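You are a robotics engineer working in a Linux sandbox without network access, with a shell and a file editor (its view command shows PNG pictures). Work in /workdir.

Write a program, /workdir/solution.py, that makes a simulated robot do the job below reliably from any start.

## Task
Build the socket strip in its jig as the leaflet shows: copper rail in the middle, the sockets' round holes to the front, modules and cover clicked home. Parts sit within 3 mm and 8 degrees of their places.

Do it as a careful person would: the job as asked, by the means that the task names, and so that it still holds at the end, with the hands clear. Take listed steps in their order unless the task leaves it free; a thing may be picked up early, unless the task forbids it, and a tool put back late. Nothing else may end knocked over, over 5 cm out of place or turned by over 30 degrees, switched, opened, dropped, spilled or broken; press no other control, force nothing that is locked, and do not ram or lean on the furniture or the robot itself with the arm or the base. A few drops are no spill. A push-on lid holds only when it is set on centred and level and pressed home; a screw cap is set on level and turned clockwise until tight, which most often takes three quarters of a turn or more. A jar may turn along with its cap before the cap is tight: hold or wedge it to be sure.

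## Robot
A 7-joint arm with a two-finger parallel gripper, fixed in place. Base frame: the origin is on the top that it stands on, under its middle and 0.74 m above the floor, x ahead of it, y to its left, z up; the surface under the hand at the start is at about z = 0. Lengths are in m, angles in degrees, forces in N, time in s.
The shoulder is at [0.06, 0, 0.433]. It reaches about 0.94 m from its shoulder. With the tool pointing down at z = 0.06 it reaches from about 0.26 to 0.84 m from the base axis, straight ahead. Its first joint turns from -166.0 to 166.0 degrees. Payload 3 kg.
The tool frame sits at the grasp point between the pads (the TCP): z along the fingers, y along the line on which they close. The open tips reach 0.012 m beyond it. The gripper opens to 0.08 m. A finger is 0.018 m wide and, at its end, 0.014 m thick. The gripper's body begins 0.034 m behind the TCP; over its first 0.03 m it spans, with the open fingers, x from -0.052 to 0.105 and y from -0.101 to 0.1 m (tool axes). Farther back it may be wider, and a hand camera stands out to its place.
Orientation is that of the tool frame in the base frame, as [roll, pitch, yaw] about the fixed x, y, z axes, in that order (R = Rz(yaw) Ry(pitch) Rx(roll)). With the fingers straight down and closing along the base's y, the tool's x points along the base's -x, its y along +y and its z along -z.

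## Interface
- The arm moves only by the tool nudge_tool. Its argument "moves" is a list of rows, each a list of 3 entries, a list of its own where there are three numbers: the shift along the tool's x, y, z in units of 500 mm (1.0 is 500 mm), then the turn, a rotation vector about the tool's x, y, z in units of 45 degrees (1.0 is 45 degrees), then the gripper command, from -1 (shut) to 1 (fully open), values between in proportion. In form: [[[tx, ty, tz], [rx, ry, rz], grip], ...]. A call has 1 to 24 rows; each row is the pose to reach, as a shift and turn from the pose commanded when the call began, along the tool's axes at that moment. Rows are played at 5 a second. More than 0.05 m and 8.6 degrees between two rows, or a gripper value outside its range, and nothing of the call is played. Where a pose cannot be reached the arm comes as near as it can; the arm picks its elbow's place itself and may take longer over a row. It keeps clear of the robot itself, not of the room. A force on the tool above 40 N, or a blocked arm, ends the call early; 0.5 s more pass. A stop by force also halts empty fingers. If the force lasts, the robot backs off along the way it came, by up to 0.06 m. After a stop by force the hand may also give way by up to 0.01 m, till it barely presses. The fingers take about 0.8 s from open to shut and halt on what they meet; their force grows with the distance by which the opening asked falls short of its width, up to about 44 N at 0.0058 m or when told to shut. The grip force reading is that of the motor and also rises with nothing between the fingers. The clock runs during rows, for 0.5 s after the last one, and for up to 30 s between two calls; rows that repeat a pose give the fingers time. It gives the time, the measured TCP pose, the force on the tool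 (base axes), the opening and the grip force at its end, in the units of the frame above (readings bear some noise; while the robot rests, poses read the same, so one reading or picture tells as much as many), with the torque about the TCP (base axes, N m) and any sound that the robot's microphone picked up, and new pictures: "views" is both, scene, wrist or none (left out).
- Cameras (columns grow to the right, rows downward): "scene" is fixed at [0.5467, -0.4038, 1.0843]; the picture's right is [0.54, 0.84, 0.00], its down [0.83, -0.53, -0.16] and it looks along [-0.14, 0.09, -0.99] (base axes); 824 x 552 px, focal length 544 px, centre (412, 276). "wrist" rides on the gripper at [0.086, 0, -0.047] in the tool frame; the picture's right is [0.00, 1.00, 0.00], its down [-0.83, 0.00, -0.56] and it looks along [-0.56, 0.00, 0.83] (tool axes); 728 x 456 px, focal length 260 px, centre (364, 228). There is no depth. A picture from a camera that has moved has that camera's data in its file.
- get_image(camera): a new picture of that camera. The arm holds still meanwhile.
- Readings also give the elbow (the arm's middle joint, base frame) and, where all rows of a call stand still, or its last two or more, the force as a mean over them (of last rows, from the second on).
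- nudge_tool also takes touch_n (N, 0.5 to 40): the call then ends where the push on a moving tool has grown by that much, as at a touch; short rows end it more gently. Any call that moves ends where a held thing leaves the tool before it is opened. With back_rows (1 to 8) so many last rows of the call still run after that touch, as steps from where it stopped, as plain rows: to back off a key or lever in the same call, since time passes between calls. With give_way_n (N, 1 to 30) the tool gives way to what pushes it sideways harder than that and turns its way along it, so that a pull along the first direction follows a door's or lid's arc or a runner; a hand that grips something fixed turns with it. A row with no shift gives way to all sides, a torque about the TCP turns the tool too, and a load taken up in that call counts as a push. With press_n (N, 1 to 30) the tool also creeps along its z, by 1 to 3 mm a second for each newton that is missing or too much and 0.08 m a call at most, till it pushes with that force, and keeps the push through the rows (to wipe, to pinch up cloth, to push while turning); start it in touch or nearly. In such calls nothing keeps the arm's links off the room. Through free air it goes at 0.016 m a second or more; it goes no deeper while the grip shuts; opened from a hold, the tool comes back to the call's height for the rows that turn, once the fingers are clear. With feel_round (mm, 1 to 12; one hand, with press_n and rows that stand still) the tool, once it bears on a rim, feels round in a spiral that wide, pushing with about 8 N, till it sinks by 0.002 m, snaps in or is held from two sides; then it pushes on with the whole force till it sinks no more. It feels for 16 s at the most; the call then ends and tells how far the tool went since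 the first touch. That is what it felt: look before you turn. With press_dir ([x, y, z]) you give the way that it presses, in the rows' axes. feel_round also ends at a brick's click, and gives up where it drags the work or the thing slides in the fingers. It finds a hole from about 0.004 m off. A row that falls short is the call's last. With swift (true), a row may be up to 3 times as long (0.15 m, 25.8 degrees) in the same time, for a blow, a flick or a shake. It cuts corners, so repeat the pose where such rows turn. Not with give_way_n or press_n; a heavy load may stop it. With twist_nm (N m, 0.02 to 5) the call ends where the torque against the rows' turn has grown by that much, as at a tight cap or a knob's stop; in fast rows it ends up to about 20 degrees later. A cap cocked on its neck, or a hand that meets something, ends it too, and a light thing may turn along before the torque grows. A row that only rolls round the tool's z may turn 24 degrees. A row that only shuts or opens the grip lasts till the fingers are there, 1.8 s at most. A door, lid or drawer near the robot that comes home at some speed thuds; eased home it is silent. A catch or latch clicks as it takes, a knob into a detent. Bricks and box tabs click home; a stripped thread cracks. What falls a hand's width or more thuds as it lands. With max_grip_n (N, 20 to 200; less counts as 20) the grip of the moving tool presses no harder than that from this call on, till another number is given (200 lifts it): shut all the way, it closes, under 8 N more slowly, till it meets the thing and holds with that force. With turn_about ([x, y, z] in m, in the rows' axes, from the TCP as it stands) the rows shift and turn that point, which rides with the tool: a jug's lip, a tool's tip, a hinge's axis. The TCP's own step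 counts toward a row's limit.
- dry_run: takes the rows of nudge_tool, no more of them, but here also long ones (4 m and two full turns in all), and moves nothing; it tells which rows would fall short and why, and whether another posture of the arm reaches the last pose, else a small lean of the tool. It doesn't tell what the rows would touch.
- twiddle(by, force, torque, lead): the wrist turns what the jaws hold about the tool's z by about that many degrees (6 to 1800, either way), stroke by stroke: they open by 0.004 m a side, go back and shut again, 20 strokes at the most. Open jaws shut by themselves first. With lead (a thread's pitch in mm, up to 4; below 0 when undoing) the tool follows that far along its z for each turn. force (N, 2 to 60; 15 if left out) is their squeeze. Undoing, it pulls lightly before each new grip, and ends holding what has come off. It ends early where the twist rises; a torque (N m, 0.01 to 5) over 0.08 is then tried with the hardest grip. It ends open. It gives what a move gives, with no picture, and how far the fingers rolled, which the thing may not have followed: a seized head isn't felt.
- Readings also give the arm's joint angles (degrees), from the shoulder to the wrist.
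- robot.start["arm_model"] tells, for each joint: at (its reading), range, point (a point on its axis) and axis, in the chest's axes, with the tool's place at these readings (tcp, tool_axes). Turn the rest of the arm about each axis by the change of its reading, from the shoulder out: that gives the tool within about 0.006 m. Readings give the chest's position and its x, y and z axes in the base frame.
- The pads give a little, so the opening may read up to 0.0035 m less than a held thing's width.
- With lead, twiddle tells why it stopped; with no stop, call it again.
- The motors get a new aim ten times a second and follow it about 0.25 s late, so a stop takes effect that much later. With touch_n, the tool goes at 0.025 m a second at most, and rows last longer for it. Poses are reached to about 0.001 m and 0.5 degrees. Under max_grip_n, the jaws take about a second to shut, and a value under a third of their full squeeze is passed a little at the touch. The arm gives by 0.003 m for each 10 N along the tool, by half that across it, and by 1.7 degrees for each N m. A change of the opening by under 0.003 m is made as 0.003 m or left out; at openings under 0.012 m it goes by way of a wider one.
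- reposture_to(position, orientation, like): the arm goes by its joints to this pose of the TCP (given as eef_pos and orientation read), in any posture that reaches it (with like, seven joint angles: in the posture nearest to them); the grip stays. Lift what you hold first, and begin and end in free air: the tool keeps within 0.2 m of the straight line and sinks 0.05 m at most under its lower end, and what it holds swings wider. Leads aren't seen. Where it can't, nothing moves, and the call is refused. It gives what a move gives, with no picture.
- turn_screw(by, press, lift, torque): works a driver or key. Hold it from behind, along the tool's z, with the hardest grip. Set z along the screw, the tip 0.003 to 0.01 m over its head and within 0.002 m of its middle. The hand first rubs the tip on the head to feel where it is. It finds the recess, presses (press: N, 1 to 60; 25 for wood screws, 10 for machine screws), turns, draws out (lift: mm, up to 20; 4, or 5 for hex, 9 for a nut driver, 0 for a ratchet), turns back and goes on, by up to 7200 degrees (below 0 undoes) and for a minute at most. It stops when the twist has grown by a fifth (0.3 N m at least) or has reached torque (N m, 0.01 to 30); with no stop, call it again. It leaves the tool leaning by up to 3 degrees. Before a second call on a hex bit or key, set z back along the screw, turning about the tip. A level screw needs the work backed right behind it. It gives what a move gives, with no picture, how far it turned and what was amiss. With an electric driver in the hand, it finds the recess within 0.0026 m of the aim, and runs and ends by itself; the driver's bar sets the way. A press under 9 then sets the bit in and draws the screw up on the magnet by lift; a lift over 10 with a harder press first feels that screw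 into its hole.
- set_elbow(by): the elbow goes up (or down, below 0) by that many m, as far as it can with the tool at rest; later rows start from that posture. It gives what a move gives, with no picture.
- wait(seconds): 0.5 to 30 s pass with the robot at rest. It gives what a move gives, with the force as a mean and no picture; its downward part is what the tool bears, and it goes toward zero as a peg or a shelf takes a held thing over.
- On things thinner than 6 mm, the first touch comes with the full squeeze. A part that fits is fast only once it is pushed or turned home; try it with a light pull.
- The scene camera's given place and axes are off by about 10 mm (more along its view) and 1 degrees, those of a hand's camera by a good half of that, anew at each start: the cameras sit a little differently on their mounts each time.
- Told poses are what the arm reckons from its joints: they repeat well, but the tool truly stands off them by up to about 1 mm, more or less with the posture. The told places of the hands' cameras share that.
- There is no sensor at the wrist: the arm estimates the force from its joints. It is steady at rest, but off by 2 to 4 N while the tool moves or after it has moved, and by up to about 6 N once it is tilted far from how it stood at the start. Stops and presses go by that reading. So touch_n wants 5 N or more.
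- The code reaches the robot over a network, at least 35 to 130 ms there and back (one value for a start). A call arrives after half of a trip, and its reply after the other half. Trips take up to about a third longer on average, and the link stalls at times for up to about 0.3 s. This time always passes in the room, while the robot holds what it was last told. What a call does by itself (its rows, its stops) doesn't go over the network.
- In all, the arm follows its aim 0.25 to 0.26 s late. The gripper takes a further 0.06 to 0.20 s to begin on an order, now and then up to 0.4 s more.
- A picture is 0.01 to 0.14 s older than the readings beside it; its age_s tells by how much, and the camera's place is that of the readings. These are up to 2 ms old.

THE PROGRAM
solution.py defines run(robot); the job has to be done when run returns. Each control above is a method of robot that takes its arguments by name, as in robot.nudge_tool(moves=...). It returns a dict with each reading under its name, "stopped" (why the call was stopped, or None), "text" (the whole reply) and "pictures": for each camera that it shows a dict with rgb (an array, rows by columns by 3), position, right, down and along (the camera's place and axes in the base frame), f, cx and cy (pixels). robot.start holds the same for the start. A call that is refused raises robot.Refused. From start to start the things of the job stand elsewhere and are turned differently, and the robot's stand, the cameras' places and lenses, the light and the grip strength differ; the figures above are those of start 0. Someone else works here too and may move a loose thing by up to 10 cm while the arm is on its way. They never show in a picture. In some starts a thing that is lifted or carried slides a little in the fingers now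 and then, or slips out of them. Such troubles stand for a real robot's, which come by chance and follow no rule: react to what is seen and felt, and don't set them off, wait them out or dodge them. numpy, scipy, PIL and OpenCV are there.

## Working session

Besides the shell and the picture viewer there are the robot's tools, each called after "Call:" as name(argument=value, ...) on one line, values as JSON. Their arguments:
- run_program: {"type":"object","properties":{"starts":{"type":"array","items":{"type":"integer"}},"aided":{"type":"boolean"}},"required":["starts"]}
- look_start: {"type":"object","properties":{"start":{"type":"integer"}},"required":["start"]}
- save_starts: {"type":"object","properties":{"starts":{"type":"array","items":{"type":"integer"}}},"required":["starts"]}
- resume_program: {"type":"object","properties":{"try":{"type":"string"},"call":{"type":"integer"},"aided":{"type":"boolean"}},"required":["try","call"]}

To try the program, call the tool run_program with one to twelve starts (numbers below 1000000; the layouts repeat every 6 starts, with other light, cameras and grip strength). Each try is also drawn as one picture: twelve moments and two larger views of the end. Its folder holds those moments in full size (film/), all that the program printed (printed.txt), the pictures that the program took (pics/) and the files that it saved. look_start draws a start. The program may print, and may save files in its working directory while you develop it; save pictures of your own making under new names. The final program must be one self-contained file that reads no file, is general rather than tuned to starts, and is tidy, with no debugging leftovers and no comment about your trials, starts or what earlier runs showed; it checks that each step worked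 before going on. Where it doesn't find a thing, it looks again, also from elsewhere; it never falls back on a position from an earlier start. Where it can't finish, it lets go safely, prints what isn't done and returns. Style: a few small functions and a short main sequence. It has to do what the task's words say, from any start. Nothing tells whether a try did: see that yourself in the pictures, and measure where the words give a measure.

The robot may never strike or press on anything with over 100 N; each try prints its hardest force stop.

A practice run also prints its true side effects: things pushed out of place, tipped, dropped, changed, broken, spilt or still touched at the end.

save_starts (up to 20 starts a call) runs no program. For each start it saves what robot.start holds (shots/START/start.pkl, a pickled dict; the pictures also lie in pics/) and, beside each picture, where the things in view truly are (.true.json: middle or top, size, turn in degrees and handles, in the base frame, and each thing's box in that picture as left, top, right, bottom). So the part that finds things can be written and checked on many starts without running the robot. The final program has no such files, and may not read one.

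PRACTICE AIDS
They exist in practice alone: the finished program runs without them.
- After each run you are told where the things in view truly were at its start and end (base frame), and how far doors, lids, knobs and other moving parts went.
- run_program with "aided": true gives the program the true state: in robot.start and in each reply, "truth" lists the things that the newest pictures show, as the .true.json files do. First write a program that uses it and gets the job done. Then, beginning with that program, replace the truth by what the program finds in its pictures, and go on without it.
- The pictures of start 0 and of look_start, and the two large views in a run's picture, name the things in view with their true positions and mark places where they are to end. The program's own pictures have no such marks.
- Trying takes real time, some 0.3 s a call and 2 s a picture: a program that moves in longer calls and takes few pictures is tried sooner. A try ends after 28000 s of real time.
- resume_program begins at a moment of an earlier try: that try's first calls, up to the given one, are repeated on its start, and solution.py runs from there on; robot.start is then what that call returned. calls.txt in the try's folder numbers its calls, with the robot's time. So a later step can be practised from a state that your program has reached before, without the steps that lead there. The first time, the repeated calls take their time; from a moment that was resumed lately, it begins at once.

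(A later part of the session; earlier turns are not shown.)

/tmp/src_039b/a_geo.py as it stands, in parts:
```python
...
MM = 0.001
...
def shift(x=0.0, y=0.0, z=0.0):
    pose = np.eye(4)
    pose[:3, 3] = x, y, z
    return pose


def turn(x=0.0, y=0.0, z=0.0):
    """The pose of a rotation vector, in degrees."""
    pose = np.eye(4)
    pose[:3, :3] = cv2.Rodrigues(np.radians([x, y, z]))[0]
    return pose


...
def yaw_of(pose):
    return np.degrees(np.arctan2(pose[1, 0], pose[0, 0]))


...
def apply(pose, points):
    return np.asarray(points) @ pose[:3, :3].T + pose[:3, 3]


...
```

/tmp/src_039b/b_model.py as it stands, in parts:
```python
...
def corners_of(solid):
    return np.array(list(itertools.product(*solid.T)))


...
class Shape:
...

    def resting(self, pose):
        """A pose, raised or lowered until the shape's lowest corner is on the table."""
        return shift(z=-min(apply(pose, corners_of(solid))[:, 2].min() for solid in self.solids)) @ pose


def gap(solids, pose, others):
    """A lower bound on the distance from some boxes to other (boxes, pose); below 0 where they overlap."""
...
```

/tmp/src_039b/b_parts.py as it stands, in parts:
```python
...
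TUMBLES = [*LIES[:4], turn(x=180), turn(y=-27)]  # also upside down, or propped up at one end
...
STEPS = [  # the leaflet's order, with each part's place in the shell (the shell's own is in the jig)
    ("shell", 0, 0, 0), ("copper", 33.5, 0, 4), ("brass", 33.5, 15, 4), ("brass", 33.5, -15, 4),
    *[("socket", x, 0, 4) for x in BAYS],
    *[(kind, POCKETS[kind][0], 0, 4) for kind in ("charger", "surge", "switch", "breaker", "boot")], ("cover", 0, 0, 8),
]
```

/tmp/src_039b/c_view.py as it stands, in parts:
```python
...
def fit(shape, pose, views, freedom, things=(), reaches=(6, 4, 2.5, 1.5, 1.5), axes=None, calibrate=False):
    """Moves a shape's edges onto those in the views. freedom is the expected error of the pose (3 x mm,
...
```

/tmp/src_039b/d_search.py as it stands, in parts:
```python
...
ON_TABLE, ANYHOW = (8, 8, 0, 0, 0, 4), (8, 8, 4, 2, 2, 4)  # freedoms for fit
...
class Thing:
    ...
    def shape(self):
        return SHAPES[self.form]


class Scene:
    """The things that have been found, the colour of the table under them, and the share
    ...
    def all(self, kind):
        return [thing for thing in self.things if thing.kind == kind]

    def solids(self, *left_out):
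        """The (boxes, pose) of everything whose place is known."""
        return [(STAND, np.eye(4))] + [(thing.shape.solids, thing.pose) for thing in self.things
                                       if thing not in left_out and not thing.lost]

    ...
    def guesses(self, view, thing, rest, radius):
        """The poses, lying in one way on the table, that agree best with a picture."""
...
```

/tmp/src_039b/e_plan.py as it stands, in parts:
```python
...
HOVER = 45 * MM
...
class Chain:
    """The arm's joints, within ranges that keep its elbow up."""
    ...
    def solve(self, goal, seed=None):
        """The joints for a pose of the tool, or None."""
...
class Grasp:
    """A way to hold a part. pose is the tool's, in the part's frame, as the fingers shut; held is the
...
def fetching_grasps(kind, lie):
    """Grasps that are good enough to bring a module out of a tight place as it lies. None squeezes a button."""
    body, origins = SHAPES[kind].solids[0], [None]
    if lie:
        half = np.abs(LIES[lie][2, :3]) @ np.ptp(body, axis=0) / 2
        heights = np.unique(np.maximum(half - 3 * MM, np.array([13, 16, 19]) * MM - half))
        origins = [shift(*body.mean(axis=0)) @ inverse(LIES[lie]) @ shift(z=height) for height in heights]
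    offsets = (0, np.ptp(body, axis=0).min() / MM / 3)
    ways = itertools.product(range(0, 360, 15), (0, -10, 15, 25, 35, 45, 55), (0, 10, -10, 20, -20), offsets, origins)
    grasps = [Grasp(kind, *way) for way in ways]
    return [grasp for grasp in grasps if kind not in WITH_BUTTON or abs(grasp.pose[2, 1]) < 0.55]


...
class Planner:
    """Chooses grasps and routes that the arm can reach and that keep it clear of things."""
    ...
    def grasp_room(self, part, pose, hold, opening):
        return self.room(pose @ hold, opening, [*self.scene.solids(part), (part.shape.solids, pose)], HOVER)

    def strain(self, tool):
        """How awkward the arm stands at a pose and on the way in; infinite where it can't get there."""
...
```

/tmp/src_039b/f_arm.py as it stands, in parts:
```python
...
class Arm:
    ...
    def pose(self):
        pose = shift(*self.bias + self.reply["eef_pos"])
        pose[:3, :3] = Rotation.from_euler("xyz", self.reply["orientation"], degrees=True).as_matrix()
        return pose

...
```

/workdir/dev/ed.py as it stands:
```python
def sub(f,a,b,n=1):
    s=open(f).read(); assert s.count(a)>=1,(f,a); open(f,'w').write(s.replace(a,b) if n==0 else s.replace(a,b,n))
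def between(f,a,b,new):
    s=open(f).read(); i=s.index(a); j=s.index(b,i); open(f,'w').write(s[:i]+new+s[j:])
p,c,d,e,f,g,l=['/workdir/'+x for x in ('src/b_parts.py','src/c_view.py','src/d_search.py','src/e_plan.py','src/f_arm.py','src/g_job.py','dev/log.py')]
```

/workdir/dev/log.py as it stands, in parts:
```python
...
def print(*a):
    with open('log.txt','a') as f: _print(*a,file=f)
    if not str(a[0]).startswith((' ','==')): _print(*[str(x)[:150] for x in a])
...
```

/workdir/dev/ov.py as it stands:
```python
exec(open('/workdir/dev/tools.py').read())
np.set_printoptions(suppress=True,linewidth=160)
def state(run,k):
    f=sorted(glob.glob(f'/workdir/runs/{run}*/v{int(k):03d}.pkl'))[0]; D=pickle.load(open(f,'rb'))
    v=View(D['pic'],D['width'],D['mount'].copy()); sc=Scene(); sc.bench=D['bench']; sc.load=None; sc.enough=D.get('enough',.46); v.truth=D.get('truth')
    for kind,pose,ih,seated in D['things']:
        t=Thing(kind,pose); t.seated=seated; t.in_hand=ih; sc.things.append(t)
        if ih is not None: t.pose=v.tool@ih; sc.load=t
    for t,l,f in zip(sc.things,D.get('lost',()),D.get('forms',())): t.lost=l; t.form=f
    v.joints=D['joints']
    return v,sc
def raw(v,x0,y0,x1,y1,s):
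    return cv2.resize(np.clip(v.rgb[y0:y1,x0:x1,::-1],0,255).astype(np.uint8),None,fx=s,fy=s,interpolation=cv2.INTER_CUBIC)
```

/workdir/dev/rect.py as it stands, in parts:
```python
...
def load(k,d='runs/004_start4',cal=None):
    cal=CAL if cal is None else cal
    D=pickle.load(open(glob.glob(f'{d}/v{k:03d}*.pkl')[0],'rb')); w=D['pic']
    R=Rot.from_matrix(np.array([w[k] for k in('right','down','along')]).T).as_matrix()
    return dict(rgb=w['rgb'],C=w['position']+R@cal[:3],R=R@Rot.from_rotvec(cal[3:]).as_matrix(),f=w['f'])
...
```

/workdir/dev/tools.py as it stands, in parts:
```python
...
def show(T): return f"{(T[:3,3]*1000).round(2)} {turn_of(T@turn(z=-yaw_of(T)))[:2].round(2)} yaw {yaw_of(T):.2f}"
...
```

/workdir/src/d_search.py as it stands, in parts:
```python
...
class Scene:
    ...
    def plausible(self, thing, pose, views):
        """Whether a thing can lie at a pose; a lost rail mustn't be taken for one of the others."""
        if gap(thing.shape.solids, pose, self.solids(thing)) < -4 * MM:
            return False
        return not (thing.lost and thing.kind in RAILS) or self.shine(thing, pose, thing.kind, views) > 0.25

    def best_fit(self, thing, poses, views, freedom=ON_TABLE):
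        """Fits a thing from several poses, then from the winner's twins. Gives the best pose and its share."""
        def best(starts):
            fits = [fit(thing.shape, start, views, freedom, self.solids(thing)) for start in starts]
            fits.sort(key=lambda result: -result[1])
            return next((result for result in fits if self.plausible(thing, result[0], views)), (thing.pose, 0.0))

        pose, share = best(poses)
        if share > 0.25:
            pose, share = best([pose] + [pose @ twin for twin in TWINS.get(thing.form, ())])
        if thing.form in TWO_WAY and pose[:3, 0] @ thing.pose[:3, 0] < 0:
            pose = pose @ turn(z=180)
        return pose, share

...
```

```bash
cd /workdir; cat dev/tools.py | head -50; ls runs | tail -14; for r in 039_start46 039_start51; do tail -25 runs/$r/log.txt | cut -c1-220; echo; done; python -c "
import pickle
s=pickle.load(open('runs/039_start46/start.pkl','rb')); print(s['arm_model'], s['chest position'])
s=pickle.load(open('runs/039_start51/start.pkl','rb')); print(s['arm_model'], s['chest position'])"
```

```text
import pickle,glob,sys,os
for f in sorted(glob.glob('/workdir/src/[a-e]_*.py')): exec(open(f).read())
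MOUNT4=np.array([3.27,3.91,2.43,-0.227,0.038,-0.062])
def loadv(d,k,mount):
    D=pickle.load(open(glob.glob(f'/workdir/runs/{d}/v{k:03d}*.pkl')[0],'rb')); v=View(D['pic'],D['width'],mount); v.name=f'{d}/{k}'; v.truth=D.get('truth'); return v
def overlay(v,items,things=(),scale=3,crop=True,pad=15,reach=1.5,size=None):
    P=[]
    for shape,T in items:
        pts=apply(T,shape.points); s=v.sees(pts,things)&shape.shows(v.camera[:3,3],T)
        if s.any():
            pl,n,w=v.edges(pts[s],(shape.tangents@T[:3,:3].T)[s],shape.bright[s],reach); P.append((v.project(pts[s]),pl,w))
    if not P: return np.zeros((50,50,3),np.uint8)
    px,pl,w=[np.concatenate(a) for a in zip(*P)]
    lo=np.maximum(px.min(0)-pad,0).astype(int) if crop else np.array([0,0]); hi=np.minimum(px.max(0)+pad,[728,456]).astype(int) if crop else np.array([728,456])
    if size: scale=min(size[0]/(hi-lo)[0],size[1]/(hi-lo)[1])
    im=cv2.resize(np.clip(v.rgb[lo[1]:hi[1],lo[0]:hi[0],::-1],0,255).astype(np.uint8),None,fx=scale,fy=scale,interpolation=cv2.INTER_CUBIC)
    for p,q,ww in zip(px,pl,w):
        good=ww*np.exp(-((p-q)**2).sum())>0.4
        cv2.circle(im,tuple(np.round(((p-lo+0.5)*scale-0.5)*8).astype(int)),9,(0,255,0) if good else (255,0,255),-1,cv2.LINE_AA,3)
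    return im
def sheet(ims,cols,out='/tmp/a.png'):
    rows=[ims[i:i+cols] for i in range(0,len(ims),cols)]; R=[]
    for r in rows:
        H=max(i.shape[0] for i in r); R.append(np.hstack([np.pad(i,((0,H-i.shape[0]+4),(0,4),(0,0))) for i in r]))
    W=max(i.shape[1] for i in R); cv2.imwrite(out,np.vstack([np.pad(i,((0,0),(0,W-i.shape[1]),(0,0))) for i in R]))
def show(T): return f"{(T[:3,3]*1000).round(2)} {turn_of(T@turn(z=-yaw_of(T)))[:2].round(2)} yaw {yaw_of(T):.2f}"
def learn(make,P0,groups,fixed=(),iters=6,sig=1.0,viewsig=0.25,reaches=(3,2,1.5,1.5,1.5,1.5),zsig=0.3):
    """groups: list of [pose, views, things]; optimises model parameters, poses, small per-view shifts"""
    names=[k for k in P0 if k not in fixed]; P=dict(P0)
    def raw(P):
        s,e,*_=make(type('p',(),P)); return s,np.array([np.r_[a,b,c] for a,b,c in e],float)
    vs=[(gi,v) for gi,g in enumerate(groups) for v in g[1]]; off=np.zeros((len(vs),3))
    for reach in reaches:
        s,E=raw(P); sol=np.array(s)*MM
        cnt=np.clip(np.linalg.norm(E[:,3:6]-E[:,:3],axis=1)/2,1,40).astype(int)
        ei=np.repeat(np.arange(len(E)),cnt); fr=np.concatenate([(np.arange(c)+.5)/c for c in cnt])[:,None]
        pts=lambda E:(E[ei,:3]*(1-fr)+E[ei,3:6]*fr)*MM
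        p0=pts(E); tg=unit(E[ei,3:6]-E[ei,:3]); dP=[(pts(raw({**P,k:P[k]+.01})[1])-p0)/.01 for k in names]
        n=len(names)+6*len(groups)+3*len(vs); A=[];b=[];W=[];EI=[]
        for vi,(gi,v) in enumerate(vs):
            T=shift(*off[vi]*MM)@groups[gi][0]; X=apply(T,p0); seen=v.sees(X,[(sol,T),*groups[gi][2]])
            if seen.sum()<5: continue
            pl,nr,w=v.edges(X[seen],(tg@T[:3,:3].T)[seen],E[ei,6][seen],reach)
            f=lambda X:((v.project(X[seen])-pl)*nr).sum(1); r=f(X); J=np.zeros((len(r),n))
            for k,d in enumerate(dP): J[:,k]=(f(apply(T,p0+d*.01))-r)/.01
            for k in range(6): J[:,len(names)+6*gi+k]=(f(apply(nudged(T,np.eye(6)[k]*.01),p0))-r)/.01
            for k in range(3): J[:,len(names)+6*len(groups)+3*vi+k]=(f(X+np.eye(3)[k]*1e-5)-r)/.01
            A.append(J);b.append(r);W.append(w);EI.append(ei[seen])
        A,b,W,EI=map(np.concatenate,(A,b,W,EI))
        sg=np.r_[np.full(len(names),sig),np.tile([5,5,zsig,.05,.05,3],len(groups)),np.full(3*len(vs),viewsig)]
038_start16
038_start17
039_start37
039_start44
039_start45
039_start46
039_start47
039_start48
039_start49
039_start50
039_start51
039_start52
039_start53
039_start54
  look v36 bias [1.1 1.6 0.3]
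  find socket [0.7] (192.5,-12.1,-0.0) yaw 28.6 tilt 0.0 [ 0.3 -0.3  0.  -0.  -0.   0.2] 7s
    move settle [ 0.2  0.4 -0.  -0.1 -0.   0.1] t359 F[-1.9, 0.2, 1.3] w58.2 g0.0
    move take [ 0.9 -0.2  0.3 -0.1 -0.   0.1] t361 F[-2.3, -1.8, 0.2] w58.2 g0.1
    move grip [ 0.8 -0.2  0.4 -0.1 -0.   0.1] t363 F[-2.4, -1.6, 0.2] w0.0 g30.0
socket: the fingers are empty
    move install [ 0.7  0.5  0.  -0.1 -0.1  0.1] t364 F[-1.6, -0.5, 0.9] w0.0 g29.8
    move hunt [ 0.3 -0.3  0.  -0.1 -0.1  0.1] t366 F[-3.8, -1.0, -0.2] w12.0 g0.0
    swing [ 23.  23.  -9. 161. -11.  41.  -4.] off 0.0 z96 t367 F[-2.6, -2.1, -0.9] w12.0 g0.1
    swing [-22.  18.   5. 163.  10.  33.   3.] off 0.0 z103 t369 F[0.8, -0.9, 0.5] w12.0 g0.0
    swing [-67.  12.  18. 166.  31.  25.  11.] off 2.0 z122 t371 F[1.2, -1.4, -0.1] w12.0 g0.0
  look v37 bias [0.6 0.7 0.1]
  TRUTH socket module [0.163, -0.058, 0.018] 29.0 tilt 0 [0.0, 0.036]
    swing [-33.  12.   8. 165.  15.  26.   5.] off 1.0 z121 t373 F[0.5, -2.9, -0.7] w12.0 g0.0
    swing [ -1.  12.  -1. 165.  -2.  28.  -1.] off 1.0 z122 t375 F[0.2, -1.4, 0.7] w12.0 g0.0
  look v38 bias [1.  1.2 0.2]
  TRUTH socket module [0.163, -0.058, 0.018] 29.0 tilt 0 [0.0, 0.036]
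    swing [-45. -14.  -7. 170.  20.  46.  23.] off 1.0 z221 t377 F[-0.4, -0.9, 0.0] w12.0 g0.0
  look v39 bias [0.7 0.9 0.2]
  TRUTH socket module [0.163, -0.058, 0.018] 29.0 tilt 0 [0.0, 0.036]
  recover socket [0.72] (163.5,-56.9,30.9) yaw -150.8 tilt 1.8 56s
  hunted socket (163.5,-56.9,30.9) yaw -150.8 tilt 1.8 False [0.53, 0.72, 0.53]
  plan socket (163.5,-56.9,30.9) yaw -150.8 tilt 1.8 None  1.2 78s
Stopped, as the socket can't be reached. Not put in: socket, charger, surge, switch, breaker, boot, cover.
    move stand_down [ 0.2 -0.2 -0.   0.  -0.3 -0.1] t406 F[-0.1, -1.2, 0.2] w12.0 g0.1

  find socket [0.74] (184.0,-88.9,-0.0) yaw 4.4 tilt 0.0 [-0.6 -0.   0.   0.   0.   0.1] 3s
    move settle [ 0.6  0.  -0.3  0.3 -0.2  0.2] t319 F[0.6, 0.7, 0.7] w58.1 g0.1
    move take [-0.  -0.3 -0.4  0.4 -0.1  0.2] t321 F[1.3, 1.9, 0.6] w58.1 g0.1
    move grip [ 0.3 -0.2 -0.   0.4 -0.1  0.2] t323 F[0.9, 1.6, 0.7] w45.6 g34.4
    move take [ 0.8 -0.3 -0.3  0.4 -0.1  0.2] t324 F[0.4, 1.6, 0.0] w46.0 g0.2
!   swing [ -0.  33. -12. 153. -11.  48.  -6.] off 4.0 z57 t326 F[0.6, 1.7, 0.0] w0.0 g27.7 stopped=the held thing left the tool; the commanded pose is now the measured one
socket: the fingers are empty
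    move install [-0.2  0.2 -0.2 -0.  -0.1  0. ] t327 F[0.1, 1.4, -0.5] w0.0 g27.3
    move hunt [ 0.   0.1 -0.1 -0.   0.  -0. ] t328 F[0.7, 1.2, -0.1] w12.1 g0.1
    swing [ -3.  29.  -8. 150. -12.  55.  -5.] off 0.0 z98 t329 F[0.6, 0.7, -0.5] w12.1 g0.1
    swing [-35.  23.   2. 152.   4.  43.   6.] off 1.0 z98 t331 F[0.9, 1.9, 0.8] w12.1 g0.1
    swing [-68.  18.  13. 153.  20.  31.  17.] off 1.0 z121 t333 F[0.7, -0.1, -0.9] w12.1 g0.0
  look v35 bias [-0.7 -0.3  0.2]
  TRUTH socket module [0.227, -0.086, 0.018] 5.0 tilt 0 [0.0, 0.036]
    swing [-24.  13. -19. 165. -32.  25. -11.] off 0.0 z121 t335 F[-0.6, 0.9, -1.5] w12.1 g0.1
  look v36 bias [-0.4 -0.5  0.3]
  TRUTH socket module [0.227, -0.086, 0.018] 5.0 tilt 0 [0.0, 0.036]
    swing [ -9.  15.  -6. 159. -10.  31.  -6.] off 0.0 z121 t337 F[-0.8, 1.2, 0.5] w12.1 g0.0
  look v37 bias [-0.4 -0.4  0.3]
  TRUTH socket module [0.227, -0.086, 0.018] 5.0 tilt 0 [0.0, 0.036]
  recover socket [0.69] (226.7,-85.8,31.0) yaw 5.1 tilt 2.5 70s
  hunted socket (226.7,-85.8,31.0) yaw 5.1 tilt 2.5 False [0.57, 0.69, 0.57]
  plan socket (226.7,-85.8,31.0) yaw 5.1 tilt 2.5 None  1.2 125s
Stopped, as the socket can't be reached. Not put in: socket, charger, surge, switch, breaker, boot, cover.
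    move stand_down [-0.2 -1.1  0.4 -0.2 -0.  -0.1] t369 F[0.5, 0.8, 0.2] w12.1 g0.1

{'at': [14.86, -1.79, 0.39, 141.29, 0.01, 40.51, 15.25], 'range': [[-164.0, 164.0], [-99.0, 99.0], [-164.0, 164.0], [6.0, 174.0], [-164.0, 164.0], [-33.0, 179.0], [-209.0, 119.0]], 'point': [[0.06, 0.0, 0.0], [0.06, 0.0, 0.0], [0.0505, -0.0025, 0.3159], [0.13, 0.0192, 0.3185], [0.4312, 0.1012, 0.08], [0.4312, 0.1012, 0.08], [0.5161, 0.1244, -0.027]], 'axis': [[0.0, 0.0, 1.0], [-0.2565, 0.9666, 0.0], [-0.0302, -0.008, 0.9995], [-0.2631, 0.9648, -0.0002], [0.6266, 0.1707, -0.7604], [-0.2629, 0.9648, -0.0001], [0.0, -0.0001, -1.0]], 'slides': [False, False, False, False, False, False, False], 'tcp': [0.5161, 0.1243, -0.127], 'tool_axes': [[-1.0, 0.0002, 0.0], [0.0002, 1.0, -0.0001], [0.0, -0.0001, -1.0]]} [-0.0001, -0.0002, 0.433]
{'at': [-49.38, -7.48, -1.34, 157.34, -0.36, 30.13, -50.44], 'range': [[-164.0, 164.0], [-99.0, 99.0], [-164.0, 164.0], [6.0, 174.0], [-164.0, 164.0], [-33.0, 179.0], [-209.0, 119.0]], 'point': [[0.06, 0.0, 0.0], [0.06, 0.0, 0.0], [0.0332, 0.0312, 0.3133], [0.085, -0.0321, 0.3241], [0.253, -0.236, 0.0334], [0.253, -0.236, 0.0334], [0.3091, -0.3038, -0.0735]], 'axis': [[0.0, 0.0, 1.0], [0.7591, 0.651, 0.0], [-0.0848, 0.0988, 0.9915], [0.7739, 0.6333, 0.003], [0.3201, -0.387, -0.8648], [0.7705, 0.6375, -0.0001], [0.0, -0.0002, -1.0]], 'slides': [False, False, False, False, False, False, False], 'tcp': [0.3091, -0.3038, -0.1735], 'tool_axes': [[-1.0, -0.0008, 0.0], [-0.0008, 1.0, -0.0002], [0.0, -0.0002, -1.0]]} [0.0003, 0.0001, 0.4331]
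```

```bash
cd /workdir; python - <<'E'
exec(open('dev/ed.py').read())
sub(d,'''        """Whether a thing can lie at a pose; a lost rail mustn't be taken for one of the others."""
        if gap(thing.shape.solids, pose, self.solids(thing)) < -4 * MM:
            return False
''','''        """Whether a thing can lie at a pose; a lost rail mustn't be taken for one of the others."""
        sunk = (thing.shape.resting(pose) - pose)[2, 3]
        if gap(thing.shape.solids, pose, self.solids(thing)) < -4 * MM or sunk > 2.5 * MM:
            return False
''')
E
cat > dev/t_case2.py <<'E'
exec(open('/workdir/dev/ov.py').read())
import time
_bf=Scene.plausible
def pl(s,t,P,v):
    r=_bf(s,t,P,v); return r
for run in sys.argv[1:]:
    ks=sorted(int(f[-7:-4]) for f in glob.glob(f'/workdir/runs/{run}/v*.pkl'))[-3:]
    S=[state(run,k) for k in ks]; sc=S[0][1]; t=[t for t in sc.things if t.lost][0]; views=[v for v,_ in S][::-1]
    res=[]
    for i,tumble in enumerate(TUMBLES):
        for level in (0,11):
            for g in sc.guesses(views[0],t,shift(z=level*MM)@t.shape.resting(tumble),0.4):
                P,s=fit(t.shape,g,views,ANYHOW,sc.solids(t)); res.append((round(s,2),i,level,(P[:3,3]*1000).round(1),P[2,:3].round(2),round(yaw_of(P)),round((t.shape.resting(P)-P)[2,3]*1000,1)))
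    for r in sorted(res,key=lambda r:-r[0])[:10]: print(r)
E
(python dev/t_case2.py 039_start46 > /tmp/o1 & python dev/t_case2.py 039_start51 > /tmp/o2; wait); cat /tmp/o1 /tmp/o2; (python dev/t_case.py 039_start46 & python dev/t_case.py 039_start51; wait)
```

```text
(np.float64(0.72), 4, 0, array([163.5, -56.9,  31. ]), array([ 0.02, -0.01, -1.  ]), -151, np.float64(5.2))
(np.float64(0.68), 0, 0, array([163.1, -57.4,  -0.3]), array([-0.01, -0.  ,  1.  ]), 29, np.float64(0.7))
(np.float64(0.66), 1, 11, array([ 541.1, -205.6,   29.9]), array([-1.  ,  0.04, -0.03]), -146, np.float64(-6.3))
(np.float64(0.64), 0, 11, array([163.1, -57.4,   0.3]), array([-0.02, -0.  ,  1.  ]), 29, np.float64(0.2))
(np.float64(0.63), 2, 11, array([ 539.1, -205.3,   31. ]), array([ 0.02,  1.  , -0.03]), 180, np.float64(-7.0))
(np.float64(0.63), 3, 11, array([ 539.1, -205.3,   31.1]), array([-0.02, -1.  , -0.03]), -1, np.float64(-7.0))
(np.float64(0.62), 1, 11, array([ 539.6, -170.6,   33. ]), array([-1.  ,  0.03,  0.02]), -34, np.float64(-10.5))
(np.float64(0.55), 2, 11, array([ 536.6, -174.2,   37. ]), array([0.06, 1.  , 0.01]), -2, np.float64(-12.9))
(np.float64(0.55), 3, 11, array([ 536.6, -174.2,   37. ]), array([-0.06, -1.  ,  0.01]), 178, np.float64(-12.9))
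(np.float64(0.52), 5, 11, array([ 535. , -202.6,   20.6]), array([ 0.46, -0.  ,  0.89]), -90, np.float64(-10.5))
(np.float64(0.7), 4, 0, array([226.8, -86. ,  31.3]), array([ 0.03, -0.02, -1.  ]), -175, np.float64(5.2))
(np.float64(0.65), 0, 0, array([225.8, -86.5,  -0.1]), array([-0.03, -0.01,  1.  ]), 5, np.float64(0.9))
(np.float64(0.49), 4, 0, array([227.3, -84.9,  30.3]), array([ 0.07,  0.09, -0.99]), -85, np.float64(8.0))
(np.float64(0.46), 0, 0, array([224.7, -87.8,   0.6]), array([-0.02,  0.05,  1.  ]), 95, np.float64(1.1))
(np.float64(0.35), 2, 0, array([248.5, -84.3,  18.4]), array([0.  , 1.  , 0.07]), -85, np.float64(4.4))
(np.float64(0.35), 3, 0, array([248.5, -84.1,  17.4]), array([ 0.01, -1.  ,  0.07]), 95, np.float64(5.6))
(np.float64(0.34), 0, 11, array([226.4, -86.1,   9.5]), array([-0.04, -0.  ,  1.  ]), 4, np.float64(-8.5))
(np.float64(0.34), 3, 0, array([209.8, -87.9,  20.5]), array([ 0.  , -1.  ,  0.02]), -85, np.float64(2.4))
(np.float64(0.33), 5, 0, array([236.2, -85.6,   6.8]), array([0.44, 0.  , 0.9 ]), 4, np.float64(2.9))
(np.float64(0.31), 1, 0, array([246.1, -83.5,  18.9]), array([-1.  , -0.  , -0.04]), 11, np.float64(4.3))
039_start46 socket (165, 55, 0, 10)[lean56>55 ease0 up1 4s] (180, 0, 0, 0)
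039_start51 socket (180, 35, 0, 0)[lean37>35 ease0 up1 4s] (180, 0, 0, 0)
```

```bash
cd /workdir; python - <<'E'
exec(open('dev/ed.py').read())
sub(d,'''        sunk = (thing.shape.resting(pose) - pose)[2, 3]
        if gap(thing.shape.solids, pose, self.solids(thing)) < -4 * MM or sunk > 2.5 * MM:
''','''        if gap(thing.shape.solids, pose, self.solids(thing)) < -4 * MM:
''')
sub(d,'''        """Fits a thing from several poses, then from the winner's twins. Gives the best pose and its share."""''',
'''        """Fits a thing from several poses, then from the winner's twins. Gives the best pose and its share.
        It counts against a pose if it is sunk into the table."""''')
sub(d,'''            fits.sort(key=lambda result: -result[1])''','''            fits.sort(key=lambda result: result[1] + 30 * min(0, thing.shape.lowest(result[0])), reverse=True)''')
m='/workdir/src/b_model.py'
sub(m,'''    def resting(self, pose):
        """A pose, raised or lowered until the shape's lowest corner is on the table."""
        return shift(z=-min(apply(pose, corners_of(solid))[:, 2].min() for solid in self.solids)) @ pose
''','''    def lowest(self, pose):
        return min(apply(pose, corners_of(solid))[:, 2].min() for solid in self.solids)

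    def resting(self, pose):
        """A pose, raised or lowered until the shape's lowest corner is on the table."""
        return shift(z=-self.lowest(pose)) @ pose
''')
E
(python dev/t_case.py 039_start46 & python dev/t_case.py 039_start51; wait)
cat > dev/t_near.py <<'E'
exec(open('/workdir/dev/ov.py').read())
import time
_gi=Grasp.__init__
def _g(s,k,*w): _gi(s,k,*w); s.way=tuple(int(x) for x in w[:4])
Grasp.__init__=_g
run=sys.argv[1]; rng=np.random.default_rng(int(sys.argv[2]))
k=sorted(int(f[-7:-4]) for f in glob.glob(f'/workdir/runs/{run}/v*.pkl'))[-1]
v,sc=state(run,k); t=[t for t in sc.things if t.lost][0]; t.lost=False
sc.vacant=pickle.load(open(f'/workdir/runs/{run}/v{k:03d}.pkl','rb'))['vacant']
pl=Planner(Chain(pickle.load(open(f'/workdir/runs/{run}/start.pkl','rb'))),sc)
seat=sc.all('shell')[0].pose@shift(*np.array([s[1:] for s in STEPS if s[0]==t.kind][0])*MM)
for n in range(int(sys.argv[3])):
    while True:
        r,a=rng.uniform(.14,.2),rng.uniform(-1.3,.7); P=shift(r*np.cos(a),r*np.sin(a))@turn(z=rng.uniform(0,360))
        if gap(t.shape.solids,P,sc.solids(t))>0.003: break
    t.pose=P; t0=time.time()
    for pl.margin in (2.5*MM,1.2*MM):
        plan=pl.plan(t,t.pose,seat)
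        if plan: break
    print(f'r{r*1000:.0f} az{np.degrees(a):.0f}',show(P),plan and plan[0].way,f'{time.time()-t0:.0f}s',flush=True)
E
(timeout 500 python dev/t_near.py 039_start46 1 10 > /tmp/o1 & timeout 500 python dev/t_near.py 039_start51 2 10 > /tmp/o2; wait); cat /tmp/o1 /tmp/o2
```

```text
039_start46 socket (165, 55, 0, 10)[lean56>55 ease0 up1 4s] (180, 0, 0, 0)
039_start51 socket (180, 35, 0, 0)[lean37>35 ease0 up1 4s] (180, 0, 0, 0)
r171 az34 [140.8   96.52   0.  ] [0. 0.] yaw 51.90 None 7s
r197 az-39 [ 153.57 -123.26    0.  ] [0. 0.] yaw 152.40 (15, 55, 0, 10) 3s
r190 az-28 [168.09 -87.85   0.  ] [0. 0.] yaw -162.15 (0, 55, 0, 10) 4s
r160 az16 [153.7   43.67   0.  ] [0. 0.] yaw 109.15 None 6s
r152 az-44 [ 108.7  -106.54    0.  ] [0. 0.] yaw -89.87 None 7s
r157 az-19 [148.38 -50.76   0.  ] [0. 0.] yaw -6.93 None 6s
r198 az9 [195.49  29.46   0.  ] [0. 0.] yaw -165.16 (0, 35, -10, 10) 4s
r171 az-61 [  82.34 -149.83    0.  ] [0. 0.] yaw -135.54 (255, 55, 0, 10) 3s
r187 az-4 [186.09 -13.79   0.  ] [0. 0.] yaw -29.77 (180, 55, 0, 10) 3s
r176 az-45 [ 124.84 -123.45    0.  ] [0. 0.] yaw -57.64 None 6s
r146 az-6 [144.79 -14.5    0.  ] [0. 0.] yaw -97.72 None 7s
r179 az-10 [176.69 -31.33   0.  ] [0. 0.] yaw 54.02 (135, 45, -20, 10) 4s
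r166 az2 [165.83   6.4    0.  ] [0. 0.] yaw 152.20 None 7s
r178 az36 [143.31 105.56   0.  ] [0. 0.] yaw -114.10 None 6s
r171 az28 [151.19  79.17   0.  ] [0. 0.] yaw -80.80 None 6s
r182 az-62 [  84.71 -160.66    0.  ] [0. 0.] yaw 37.64 (90, 55, 0, 10) 3s
r191 az-1 [190.94  -2.12   0.  ] [0. 0.] yaw 146.36 None 6s
r171 az-6 [169.9 -19.3   0. ] [0. 0.] yaw -49.64 None 7s
r190 az-17 [181.07 -56.78   0.  ] [0. 0.] yaw -110.69 (270, 55, 0, 0) 5s
r160 az-15 [155.18 -40.34   0.  ] [0. 0.] yaw 77.84 None 6s
```

```bash
cd /workdir; cp src/e_plan.py /tmp/e_plan.bak; sed -i 's/(0, -10, 15, 25, 35, 45, 55), (0, 10, -10, 20, -20), offsets, origins)/(0, -10, 15, 25, 35, 45, 55, 65), (0, 10, -10, 20, -20), offsets, origins)/' src/e_plan.py
(timeout 500 python dev/t_near.py 039_start46 1 10 > /tmp/o1 & timeout 500 python dev/t_near.py 039_start51 2 10 > /tmp/o2; wait); cat /tmp/o1 /tmp/o2 | awk '{print $1,$2,$(NF-4),$(NF-3),$(NF-2),$(NF-1),$NF}'; cp /tmp/e_plan.bak src/e_plan.py
```

```text
r171 az34 0.] yaw 51.90 None 7s
r197 az-39 (15, 55, 0, 10) 4s
r190 az-28 (0, 55, 0, 10) 5s
r160 az16 0.] yaw 109.15 None 7s
r152 az-44 0.] yaw -89.87 None 8s
r157 az-19 0.] yaw -6.93 None 7s
r198 az9 (0, 35, -10, 10) 4s
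r171 az-61 (255, 55, 0, 10) 4s
r187 az-4 (180, 55, 0, 10) 4s
r176 az-45 0.] yaw -57.64 None 8s
r146 az-6 0.] yaw -97.72 None 8s
r179 az-10 (135, 45, -20, 10) 4s
r166 az2 0.] yaw 152.20 None 8s
r178 az36 0.] yaw -114.10 None 8s
r171 az28 0.] yaw -80.80 None 8s
r182 az-62 (90, 55, 0, 10) 4s
r191 az-1 0.] yaw 146.36 None 8s
r171 az-6 0.] yaw -49.64 None 8s
r190 az-17 (270, 55, 0, 0) 6s
r160 az-15 0.] yaw 77.84 None 7s
```

```bash
cd /workdir; cat > dev/t_near2.py <<'E'
exec(open('/workdir/dev/t_near.py').read().split('for n in range(int')[0])
for x,y,yaw in [(191,-2,146.4),(170,-19,-49.6),(166,6,152),(155,-40,78),(125,-123,-57.6)]:
    P=shift(x*MM,y*MM)@turn(z=yaw); t.pose=P; G=fetching_grasps('socket',0)
    room=[g for g in G if pl.grasp_room(t,P,g.pose,g.opening)>1.2*MM]
    nostand=[g for g in G if pl.room(P@g.pose,g.opening,[*sc.solids(t)[1:],(t.shape.solids,P)],HOVER)>1.2*MM]
    ik=[g for g in room if pl.strain(P@g.pose)<np.inf]
    ik1=[g for g in room if pl.chain.solve(P@g.pose) is not None]
    ik2=[g for g in nostand[::3] if pl.strain(P@g.pose)<np.inf]
    print(x,y,yaw,len(G),len(nostand),len(room),len(ik1),len(ik),[g.way for g in ik1[:6]],'nostand',len(ik2),[(g.way,round(pl.grasp_room(t,P,g.pose,g.opening)*1000)) for g in ik2[:6]],flush=True)
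    print('   ',sorted(set(g.way[:2] for g in room)))
E
timeout 560 python dev/t_near2.py 039_start51 1
```

```text
191 -2 146.4 1680 1110 0 0 0 [] nostand 77 [((0, 25, -10, 10), -25), ((0, 35, -10, 0), -27), ((15, 15, 10, 0), -29), ((15, 25, -20, 0), -30), ((15, 35, -20, 10), -11), ((30, 15, 10, 10), -26)]
    []
170 -19 -49.6 1680 1275 1 1 0 [(255, 45, -20, 10)] nostand 95 [((0, -10, -20, 0), -34), ((0, 55, 0, 0), -75), ((0, 55, 10, 10), -90), ((15, 45, -20, 0), -73), ((15, 55, 0, 10), -92), ((15, 55, -10, 0), -82)]
    [(255, 45)]
166 6 152 1680 1242 0 0 0 [] nostand 94 [((0, 15, 20, 10), -34), ((0, 25, 20, 10), -29), ((0, 35, 0, 0), -36), ((0, 35, -20, 10), -40), ((0, 55, -10, 0), -26), ((15, 15, 20, 0), -49)]
    []
155 -40 78 1680 1349 0 0 0 [] nostand 129 [((0, 15, 20, 10), -51), ((0, 25, 20, 0), -50), ((0, 35, 10, 0), -62), ((0, 45, 0, 0), -72), ((0, 45, 10, 10), -71), ((0, 55, 0, 0), -70)]
    []
125 -123 -57.6 1680 1400 0 0 0 [] nostand 168 [((30, 0, 20, 10), -42), ((45, 35, 20, 0), -67), ((45, 45, 10, 0), -73), ((45, 55, 0, 10), -75), ((45, 55, -10, 0), -102), ((60, 35, 20, 0), -60)]
    []
```

```bash
cd /workdir; cat runs/039_start49/log.txt | cut -c1-200; cat dev/t_cal.py; python - <<'E'
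import pickle,glob
for f in sorted(glob.glob('/workdir/runs/039_start49/v*.pkl'))[:12]:
    D=pickle.load(open(f,'rb')); print({k:v for k,v in D['pic'].items() if k not in('rgb','right','down','along')})
E
```

```text
    move overviews [-0.4  0.5 -0.8  0.1 -0.1  0. ] t1 F[1.6, -0.6, -1.1] w11.4 g0.1
    swing [-83. -12.  -6. 129.  32.  77.  61.] off 1.0 z463 t5 F[1.0, 1.5, -1.5] w11.4 g0.0
  look v1 bias [-0.8 -1.2  0. ]
    swing [-59. -12.   6. 129. -32.  77. -61.] off 3.0 z463 t9 F[0.3, -1.2, 1.0] w11.4 g0.0
  look v2 bias [-0.1 -1.   0.3]
  find jig [0.55] (194.4,-445.0,8.0) yaw 90.3 tilt 0.0  3s
  find jig [0.57] (206.8,-466.8,8.0) yaw 90.6 tilt 0.0  3s
  mount2 [11.3, -2.48, 8.09, -0.03, 0.07, 0.01] share 0.69 (200.7,-453.0,8.0) yaw 90.5 tilt 0.0
  find leaflet [0.29, 0.84] (-60.7,-515.2,5.3) yaw 87.1 tilt 60.0  6s
    swing [-89.   8.   9. 143.  46.  33.  59.] off 7.0 z229 t15 F[2.8, 0.3, -0.6] w11.4 g0.0
  look v3 bias [-0.6 -1.3  0.2]
  mount3 [10.06, -4.11, 8.22, -0.21, 0.19, 0.6] share 0.68 (200.3,-452.9,8.0) yaw 89.7 tilt 0.0
    swing [-77.  18.  -0. 143.  -0.  18. 103.] off 0.0 z161 t18 F[-0.6, -0.1, 1.1] w11.4 g0.1
  look v4 bias [-0.6 -1.3  0.4]
  mount4 [8.98, -1.97, 8.87, 0.05, 0.31, 0.54] share 0.64 (200.2,-452.7,8.0) yaw 89.8 tilt 0.0
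    swing [ -78.   21.    2.  152.   -7.    7. -204.] off 4.0 z121 t26 F[2.2, 1.0, -0.4] w11.4 g0.2
  look v5 bias [-0.5 -0.8  0.6]
  mount5 [8.81, -1.8, 8.85, 0.06, 0.33, 0.53] share 0.64 (200.1,-452.7,8.0) yaw 89.8 tilt 0.0
    swing [ -73.   31.   -0.  136.   -0.   13. -163.] off 1.0 z101 t28 F[2.0, 0.6, -1.1] w11.4 g0.1
  look v6 bias [-0.2 -1.2  0.8]
  mount6 [8.63, -1.7, 8.91, 0.06, 0.35, 0.58] share 0.63 (200.0,-452.7,8.0) yaw 89.8 tilt 0.0
    swing [ -66.   15.   -0.  150.   -0.   15. -111.] off 1.0 z162 t31 F[1.4, -0.2, -0.4] w11.4 g0.1
  look v7 bias [-0.1 -1.8  0.7]
  mount7 [9.02, -1.15, 9.19, 0.1, 0.31, 0.57] share 0.62 (199.5,-452.8,8.0) yaw 89.8 tilt 0.0
    swing [-69.  21.  -0. 139.  -0.  20. -69.] off 1.0 z162 t33 F[-0.1, 0.8, 0.0] w11.4 g0.1
  look v8 bias [-0.2 -1.2  0. ]
  mount8 [9.24, -0.84, 9.27, 0.13, 0.29, 0.63] share 0.61 (199.3,-453.0,8.0) yaw 89.7 tilt 0.0
  mount8 [9.24, -0.84, 9.27, 0.13, 0.29, 0.63] share 0.61 (199.3,-453.0,8.0) yaw 89.7 tilt 0.0
    swing [-37.  27. -38. 129. -53.  13. -77.] off 1.0 z221 t36 F[1.4, 1.2, -0.3] w11.4 g0.0
  look v9 bias [-0.1 -0.8  0.1]
    swing [-61.  -2.   1. 158. -38.  50. -27.] off 9.0 z221 t38 F[-0.8, 0.2, 1.2] w11.4 g0.1
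  look v10 bias [-0.1 -1.2  0.1]
    swing [-60.  -6.  -5. 164.  80.  30.  41.] off 2.0 z221 t42 F[2.0, 0.4, -1.8] w11.4 g0.1
  look v11 bias [-0.7 -1.2  0.5]
  find rack [0.4] (80.0,-451.9,-0.0) yaw 89.8 tilt 0.0  24s
  find cover [0.18, 0.15, 0.57] (343.1,-271.1,-0.0) yaw 89.8 tilt 0.0  57s
  NOFIND shell [0.37, 0.37, 0.37, 0.34, 0.37, 0.37, 0.12, 0.05, 0.0, 0.06, 0.14] (199.3,-453.0,8.0) yaw 89.7 tilt 0.0  333s
    swing [-101.   53.   24.   86.   22.   43.   78.] off 2.0 z171 t75 F[1.4, 1.2, -0.4] w11.4 g0.1
  look v12 bias [-1.  -1.1  0.4]
  NOFIND shell [0.35, 0.35, 0.35, 0.35, 0.24, 0.35, 0.35, 0.12, 0.05, 0.0, 0.06, 0.14] (199.3,-453.0,8.0) yaw 89.7 tilt 0.0  79s
    swing [-113.   52.   20.   84.   22.   53.   66.] off 2.0 z172 t107 F[2.3, 2.9, -1.5] w11.4 g0.1
  look v13 bias [-0.6 -1.3  0. ]
  NOFIND shell [0.34, 0.34, 0.34, 0.34, 0.34, 0.24, 0.34, 0.34, 0.12, 0.05, 0.0, 0.06, 0.13] (199.3,-453.0,8.0) yaw 89.7 tilt 0.0  149s
    swing [-107.   23.   33.  139.   59.   24.   48.] off 1.0 z171 t139 F[0.7, 1.6, -1.8] w11.4 g0.0
  look v14 bias [-0.8 -1.3  0.1]
  NOFIND shell [0.34, 0.34, 0.34, 0.34, 0.34, 0.34, 0.28, 0.34, 0.34, 0.12, 0.05, 0.0, 0.06, 0.13] (199.3,-453.0,8.0) yaw 89.7 tilt 0.0  233s
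    swing [-120.   20.   21.  139.   46.   38.   39.] off 2.0 z171 t171 F[0.7, -0.6, -1.7] w11.4 g0.1
  look v15 bias [-0.7 -1.6  0.2]
  NOFIND shell [0.34, 0.34, 0.34, 0.34, 0.34, 0.34, 0.33, 0.28, 0.34, 0.34, 0.12, 0.05, 0.0, 0.06, 0.13] (199.3,-453.0,8.0) yaw 89.7 tilt 0.0  145s
    swing [-83.  32.  -2. 126.  24.  16. -57.] off 1.0 z131 t204 F[1.9, -0.6, -1.2] w11.4 g0.1
    swing [ -49.   45.  -23.  113.    1.   -6. -152.] off 6.0 z171 t208 F[1.7, 3.3, -0.6] w11.4 g0.1
  look v16 bias [-0.4 -0.6  0.2]
  NOFIND shell [0.36, 0.36, 0.36, 0.36, 0.36, 0.36, 0.36, 0.36, 0.29, 0.36, 0.36, 0.12, 0.05, 0.0, 0.06, 0.13] (199.3,-453.0,8.0) yaw 89.7 tilt 0.0  125s
    swing [ -81.   39.   -5.  121.    2.  -14. -176.] off 22.0 z171 t239 F[2.1, 2.7, -0.9] w11.4 g0.1
  look v17 bias [-0.5 -1.1  0.2]
  NOFIND shell [0.35, 0.35, 0.35, 0.35, 0.35, 0.35, 0.35, 0.35, 0.35, 0.28, 0.35, 0.35, 0.09, 0.05, 0.0, 0.06, 0.13] (199.3,-453.0,8.0) yaw 89.7 tilt 0.0  140s
    swing [-52.  26.  -9. 134. -20.  19. -84.] off 0.0 z145 t272 F[2.2, -0.2, 0.2] w11.4 g0.0
    swing [-25.  13.  -6. 147. -19.  52. -14.] off 2.0 z172 t274 F[0.4, -2.1, 0.3] w11.4 g0.2
  look v18 bias [ 0.3 -1.1  0.2]
  NOFIND shell [0.05, 0.35, 0.36, 0.35, 0.35, 0.36, 0.35, 0.35, 0.35, 0.35, 0.28, 0.35, 0.35, 0.09, 0.05, 0.0, 0.06, 0.13] (199.3,-453.0,8.0) yaw 89.7 tilt 0.0  133s
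    swing [-25.  -2. -29. 171. -45.  42. -12.] off 8.0 z171 t306 F[-0.2, -0.5, -0.4] w11.4 g0.1
  look v19 bias [-0.1 -1.   0.3]
  NOFIND shell [0.0, 0.05, 0.35, 0.35, 0.35, 0.35, 0.35, 0.35, 0.35, 0.35, 0.35, 0.28, 0.35, 0.35, 0.09, 0.05, 0.0, 0.06, 0.13] (199.3,-453.0,8.0) yaw 89.7 tilt 0.0  160s
    swing [-62.  55. -19.  78. -20.  60. -63.] off 0.0 z171 t339 F[1.9, 0.9, -0.9] w11.4 g0.0
  look v20 bias [ 0.2 -1.3  0.1]
  NOFIND shell [0.13, 0.0, 0.05, 0.36, 0.36, 0.36, 0.36, 0.36, 0.36, 0.36, 0.36, 0.36, 0.28, 0.36, 0.36, 0.09, 0.05, 0.0, 0.06, 0.13] (199.3,-453.0,8.0) yaw 89.7 tilt 0.0  171s
    swing [-39.  32. -14. 115. -22.  57. -36.] off 1.0 z171 t371 F[0.1, 0.7, 0.3] w11.4 g0.0
  look v21 bias [-0.3 -1.  -0. ]
  NOFIND shell [0.35, 0.14, 0.0, 0.05, 0.35, 0.35, 0.35, 0.35, 0.35, 0.35, 0.35, 0.35, 0.35, 0.24, 0.35, 0.35, 0.09, 0.05, 0.0, 0.05, 0.12] (199.3,-453.0,8.0) yaw 89.7 tilt 0.0  195s
    swing [-52.  22. -19. 135. -37.  43. -38.] off 1.0 z171 t403 F[-1.2, -0.2, 1.2] w11.4 g0.1
  look v22 bias [-0.2 -1.1 -0. ]
  NOFIND shell [0.11, 0.35, 0.14, 0.0, 0.05, 0.35, 0.35, 0.35, 0.35, 0.35, 0.35, 0.35, 0.35, 0.35, 0.24, 0.35, 0.35, 0.09, 0.05, 0.0, 0.05, 0.12] (199.3,-453.0,8.0) yaw 89.7 tilt 0.0  230s
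Stopped, as the shell wasn't found. Not put in: shell, copper, brass, brass, socket, socket, socket, socket, charger, surge, switch, breaker, boot, cover.
    move stand_down [-0.5  0.3  0.9  0.1 -0.1  0. ] t435 F[-0.1, -1.6, 0.6] w11.4 g0.1
exec(open('/workdir/dev/ov.py').read())
run=sys.argv[1]; S=[state(run,k) for k in range(1,12)]; sc=S[-1][1]; m=S[-1][0].mount
V=[v for v,_ in S]
for v in V: v.mount=m
J=sc.all('jig')[0]
def rep():
    for i,v in enumerate(V):
        P,s=fit(J.shape,J.pose,[v],(8,8,0,0,0,2),reaches=(8,6,4,2.5,1.5,1.5)); print('  ',i+1,((P-J.pose)[:2,3]*1000).round(1),round(yaw_of(P)-yaw_of(J.pose),2),round(s,2),round(fit(J.shape,J.pose,[v],(0,)*6)[1],2))
for it in range(3):
    J.pose,s=fit(J.shape,J.pose,V,ON_TABLE,reaches=(8,6,4,2.5,1.5,1.5),calibrate=True); print(m.round(2),show(J.pose),round(s,3))
rep()
J.pose,s=fit(J.shape,J.pose,V,(8,8,3,.5,.5,4),reaches=(8,6,4,2.5,1.5,1.5),calibrate=True); print(m.round(2),show(J.pose),round(s,3))
rep()
{'position': array([ 0.2057, -0.4272,  0.5501]), 'f': 259.5, 'cx': 364.0, 'cy': 228.0, 'age_s': 0.027}
{'position': array([ 0.2068, -0.4272,  0.5502]), 'f': 259.5, 'cx': 364.0, 'cy': 228.0, 'age_s': 0.024}
{'position': array([ 0.23  , -0.4543,  0.3083]), 'f': 259.5, 'cx': 364.0, 'cy': 228.0, 'age_s': 0.035}
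{'position': array([ 0.2496, -0.4544,  0.2086]), 'f': 259.5, 'cx': 364.0, 'cy': 228.0, 'age_s': 0.029}
{'position': array([ 0.2301, -0.4533,  0.1679]), 'f': 259.5, 'cx': 364.0, 'cy': 228.0, 'age_s': 0.026}
{'position': array([ 0.1996, -0.5544,  0.1483]), 'f': 259.5, 'cx': 364.0, 'cy': 228.0, 'age_s': 0.052}
{'position': array([ 0.1697, -0.454 ,  0.2091]), 'f': 259.5, 'cx': 364.0, 'cy': 228.0, 'age_s': 0.024}
{'position': array([ 0.1491, -0.4538,  0.208 ]), 'f': 259.5, 'cx': 364.0, 'cy': 228.0, 'age_s': 0.032}
{'position': array([ 0.1995, -0.6045,  0.3083]), 'f': 259.5, 'cx': 364.0, 'cy': 228.0, 'age_s': 0.028}
{'position': array([ 0.12  , -0.3028,  0.3082]), 'f': 259.5, 'cx': 364.0, 'cy': 228.0, 'age_s': 0.026}
{'position': array([ 0.2796, -0.3044,  0.3083]), 'f': 259.5, 'cx': 364.0, 'cy': 228.0, 'age_s': 0.049}
{'position': array([ 0.2774, -0.7042,  0.2583]), 'f': 259.5, 'cx': 364.0, 'cy': 228.0, 'age_s': 0.026}
```

```bash
cd /workdir; python - <<'E'
import pickle,glob,re
for r in ['039_start49','039_start37']:
    s=pickle.load(open(f'/workdir/runs/{r}/start.pkl','rb')); print(s['chest position'],s['chest axes'])
    D=pickle.load(open(f'/workdir/runs/{r}/v001.pkl','rb'))
    for x in D['truth']:
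        if any(k in x['name'] for k in ('jig','shell','rack','cover','stop')): print(x['name'],x['centre'],x['yaw'],x['foot_top_z'])
E
grep -H "mount8" runs/039*/log.txt | awk 'NR%2==0' | cut -c1-140; python dev/t_cal.py 039_start49
```

```text
[0.0001, -0.0001, 0.4331] [[1.0, -0.0004, 0.0], [0.0004, 1.0, 0.0], [0.0, 0.0, 1.0]]
bottom shell [0.3, -0.685, 0.007] 91.0 [0.0, 0.013]
strip cover [0.343, -0.268, 0.016] 90.0 [0.0, 0.031]
[-0.0, -0.0, 0.433] [[1.0, -0.0004, 0.0], [0.0004, 1.0, 0.0], [0.0, 0.0, 1.0]]
bottom shell [0.3, -0.685, 0.007] 91.0 [0.0, 0.013]
strip cover [0.343, -0.268, 0.016] 90.0 [0.0, 0.031]
runs/039_start37/log.txt:  mount8 [1.37, 0.0, 2.2, 0.41, -0.25, 0.34] share 0.78 (200.7,-451.2,8.0) yaw 90.0 tilt 0.0
runs/039_start44/log.txt:  mount8 [1.74, -6.01, -3.61, -0.25, 0.33, 0.48] share 0.67 (400.1,-250.3,8.0) yaw 0.2 tilt 0.0
runs/039_start45/log.txt:  mount8 [0.25, -0.31, 6.35, 0.3, -0.21, 0.11] share 0.76 (449.1,-200.7,8.0) yaw 0.1 tilt 0.0
runs/039_start46/log.txt:  mount8 [-5.94, -0.66, 3.87, -0.56, 0.37, 0.42] share 0.76 (450.6,-198.7,8.0) yaw 0.0 tilt 0.0
runs/039_start47/log.txt:  mount8 [1.89, -1.74, 5.88, -0.25, -0.09, 0.35] share 0.76 (400.0,-249.3,8.0) yaw 0.0 tilt 0.0
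runs/039_start48/log.txt:  mount8 [0.63, 0.78, -2.43, 0.01, -0.16, -0.07] share 0.73 (449.8,-199.9,8.0) yaw 0.1 tilt 0.0
runs/039_start49/log.txt:  mount8 [9.24, -0.84, 9.27, 0.13, 0.29, 0.63] share 0.61 (199.3,-453.0,8.0) yaw 89.7 tilt 0.0
runs/039_start50/log.txt:  mount8 [0.1, 3.76, 4.38, 0.05, 0.3, 0.41] share 0.76 (400.5,-250.9,8.0) yaw -0.0 tilt 0.0
runs/039_start51/log.txt:  mount8 [4.63, 0.29, -6.42, -0.48, 0.29, -0.3] share 0.77 (449.6,-199.7,8.0) yaw 0.0 tilt 0.0
runs/039_start52/log.txt:  mount8 [-3.14, 5.94, -0.99, -0.38, -0.34, 0.14] share 0.61 (450.5,-199.2,8.0) yaw 0.1 tilt 0.0
runs/039_start53/log.txt:  mount8 [-0.06, -1.09, -13.77, -0.28, -0.54, -0.2] share 0.74 (399.2,-251.5,8.0) yaw -0.1 tilt 0.0
runs/039_start54/log.txt:  mount8 [-2.4, 1.9, 7.29, -0.33, -0.16, 0.02] share 0.64 (449.2,-200.1,8.0) yaw 0.1 tilt 0.0
[ 9.02 -0.75  9.4   0.21  0.42  0.41] [ 199.43 -452.9     8.  ] [-0. -0.] yaw 89.99 0.529
[ 9.02 -0.74  9.41  0.21  0.42  0.4 ] [ 199.43 -452.91    8.  ] [-0. -0.] yaw 89.99 0.529
[ 9.02 -0.75  9.41  0.21  0.42  0.4 ] [ 199.43 -452.91    8.  ] [-0. -0.] yaw 89.99 0.529
   1 [ 1.8 -0.9] -0.04 0.68 0.47
   2 [0.3 1.3] 0.27 0.72 0.61
   3 [-0.5 -0.2] -0.18 0.66 0.58
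   4 [ 0.1 -0.1] -0.06 0.69 0.67
   5 [-0.1 -0.1] -0.07 0.64 0.63
   6 [-0.2 -2.6] 0.03 0.64 0.51
   7 [ 0.2 -0.9] 0.06 0.62 0.55
   8 [-0.3 -0.2] 0.03 0.62 0.57
   9 [0.3 1.4] 0.12 0.67 0.44
   10 [0.2 4.7] 0.06 0.59 0.42
   11 [-1.5  0.7] -0.2 0.68 0.36
[ 9.98 -5.04 12.63 -0.36  0.2   0.45] [ 199.38 -452.58    3.56] [-0.07  0.07] yaw 89.86 0.601
   1 [ 0.6 -0.5] 0.04 0.68 0.65
   2 [1.6 0. ] 0.35 0.72 0.58
   3 [ 0.3 -0. ] -0.1 0.69 0.65
   4 [ 0.1 -0.1] -0.05 0.69 0.67
   5 [-0.1  0.4] -0.02 0.68 0.65
   6 [-0.4  1.7] -0.11 0.61 0.49
   7 [ 0.  -0.4] -0.01 0.63 0.62
   8 [-0.1 -0.3] 0.01 0.58 0.56
   9 [-0.2 -0.2] 0.26 0.65 0.57
   10 [-0.4  0.9] 0.21 0.63 0.53
   11 [-0.8  0.3] 0.0 0.64 0.56
```

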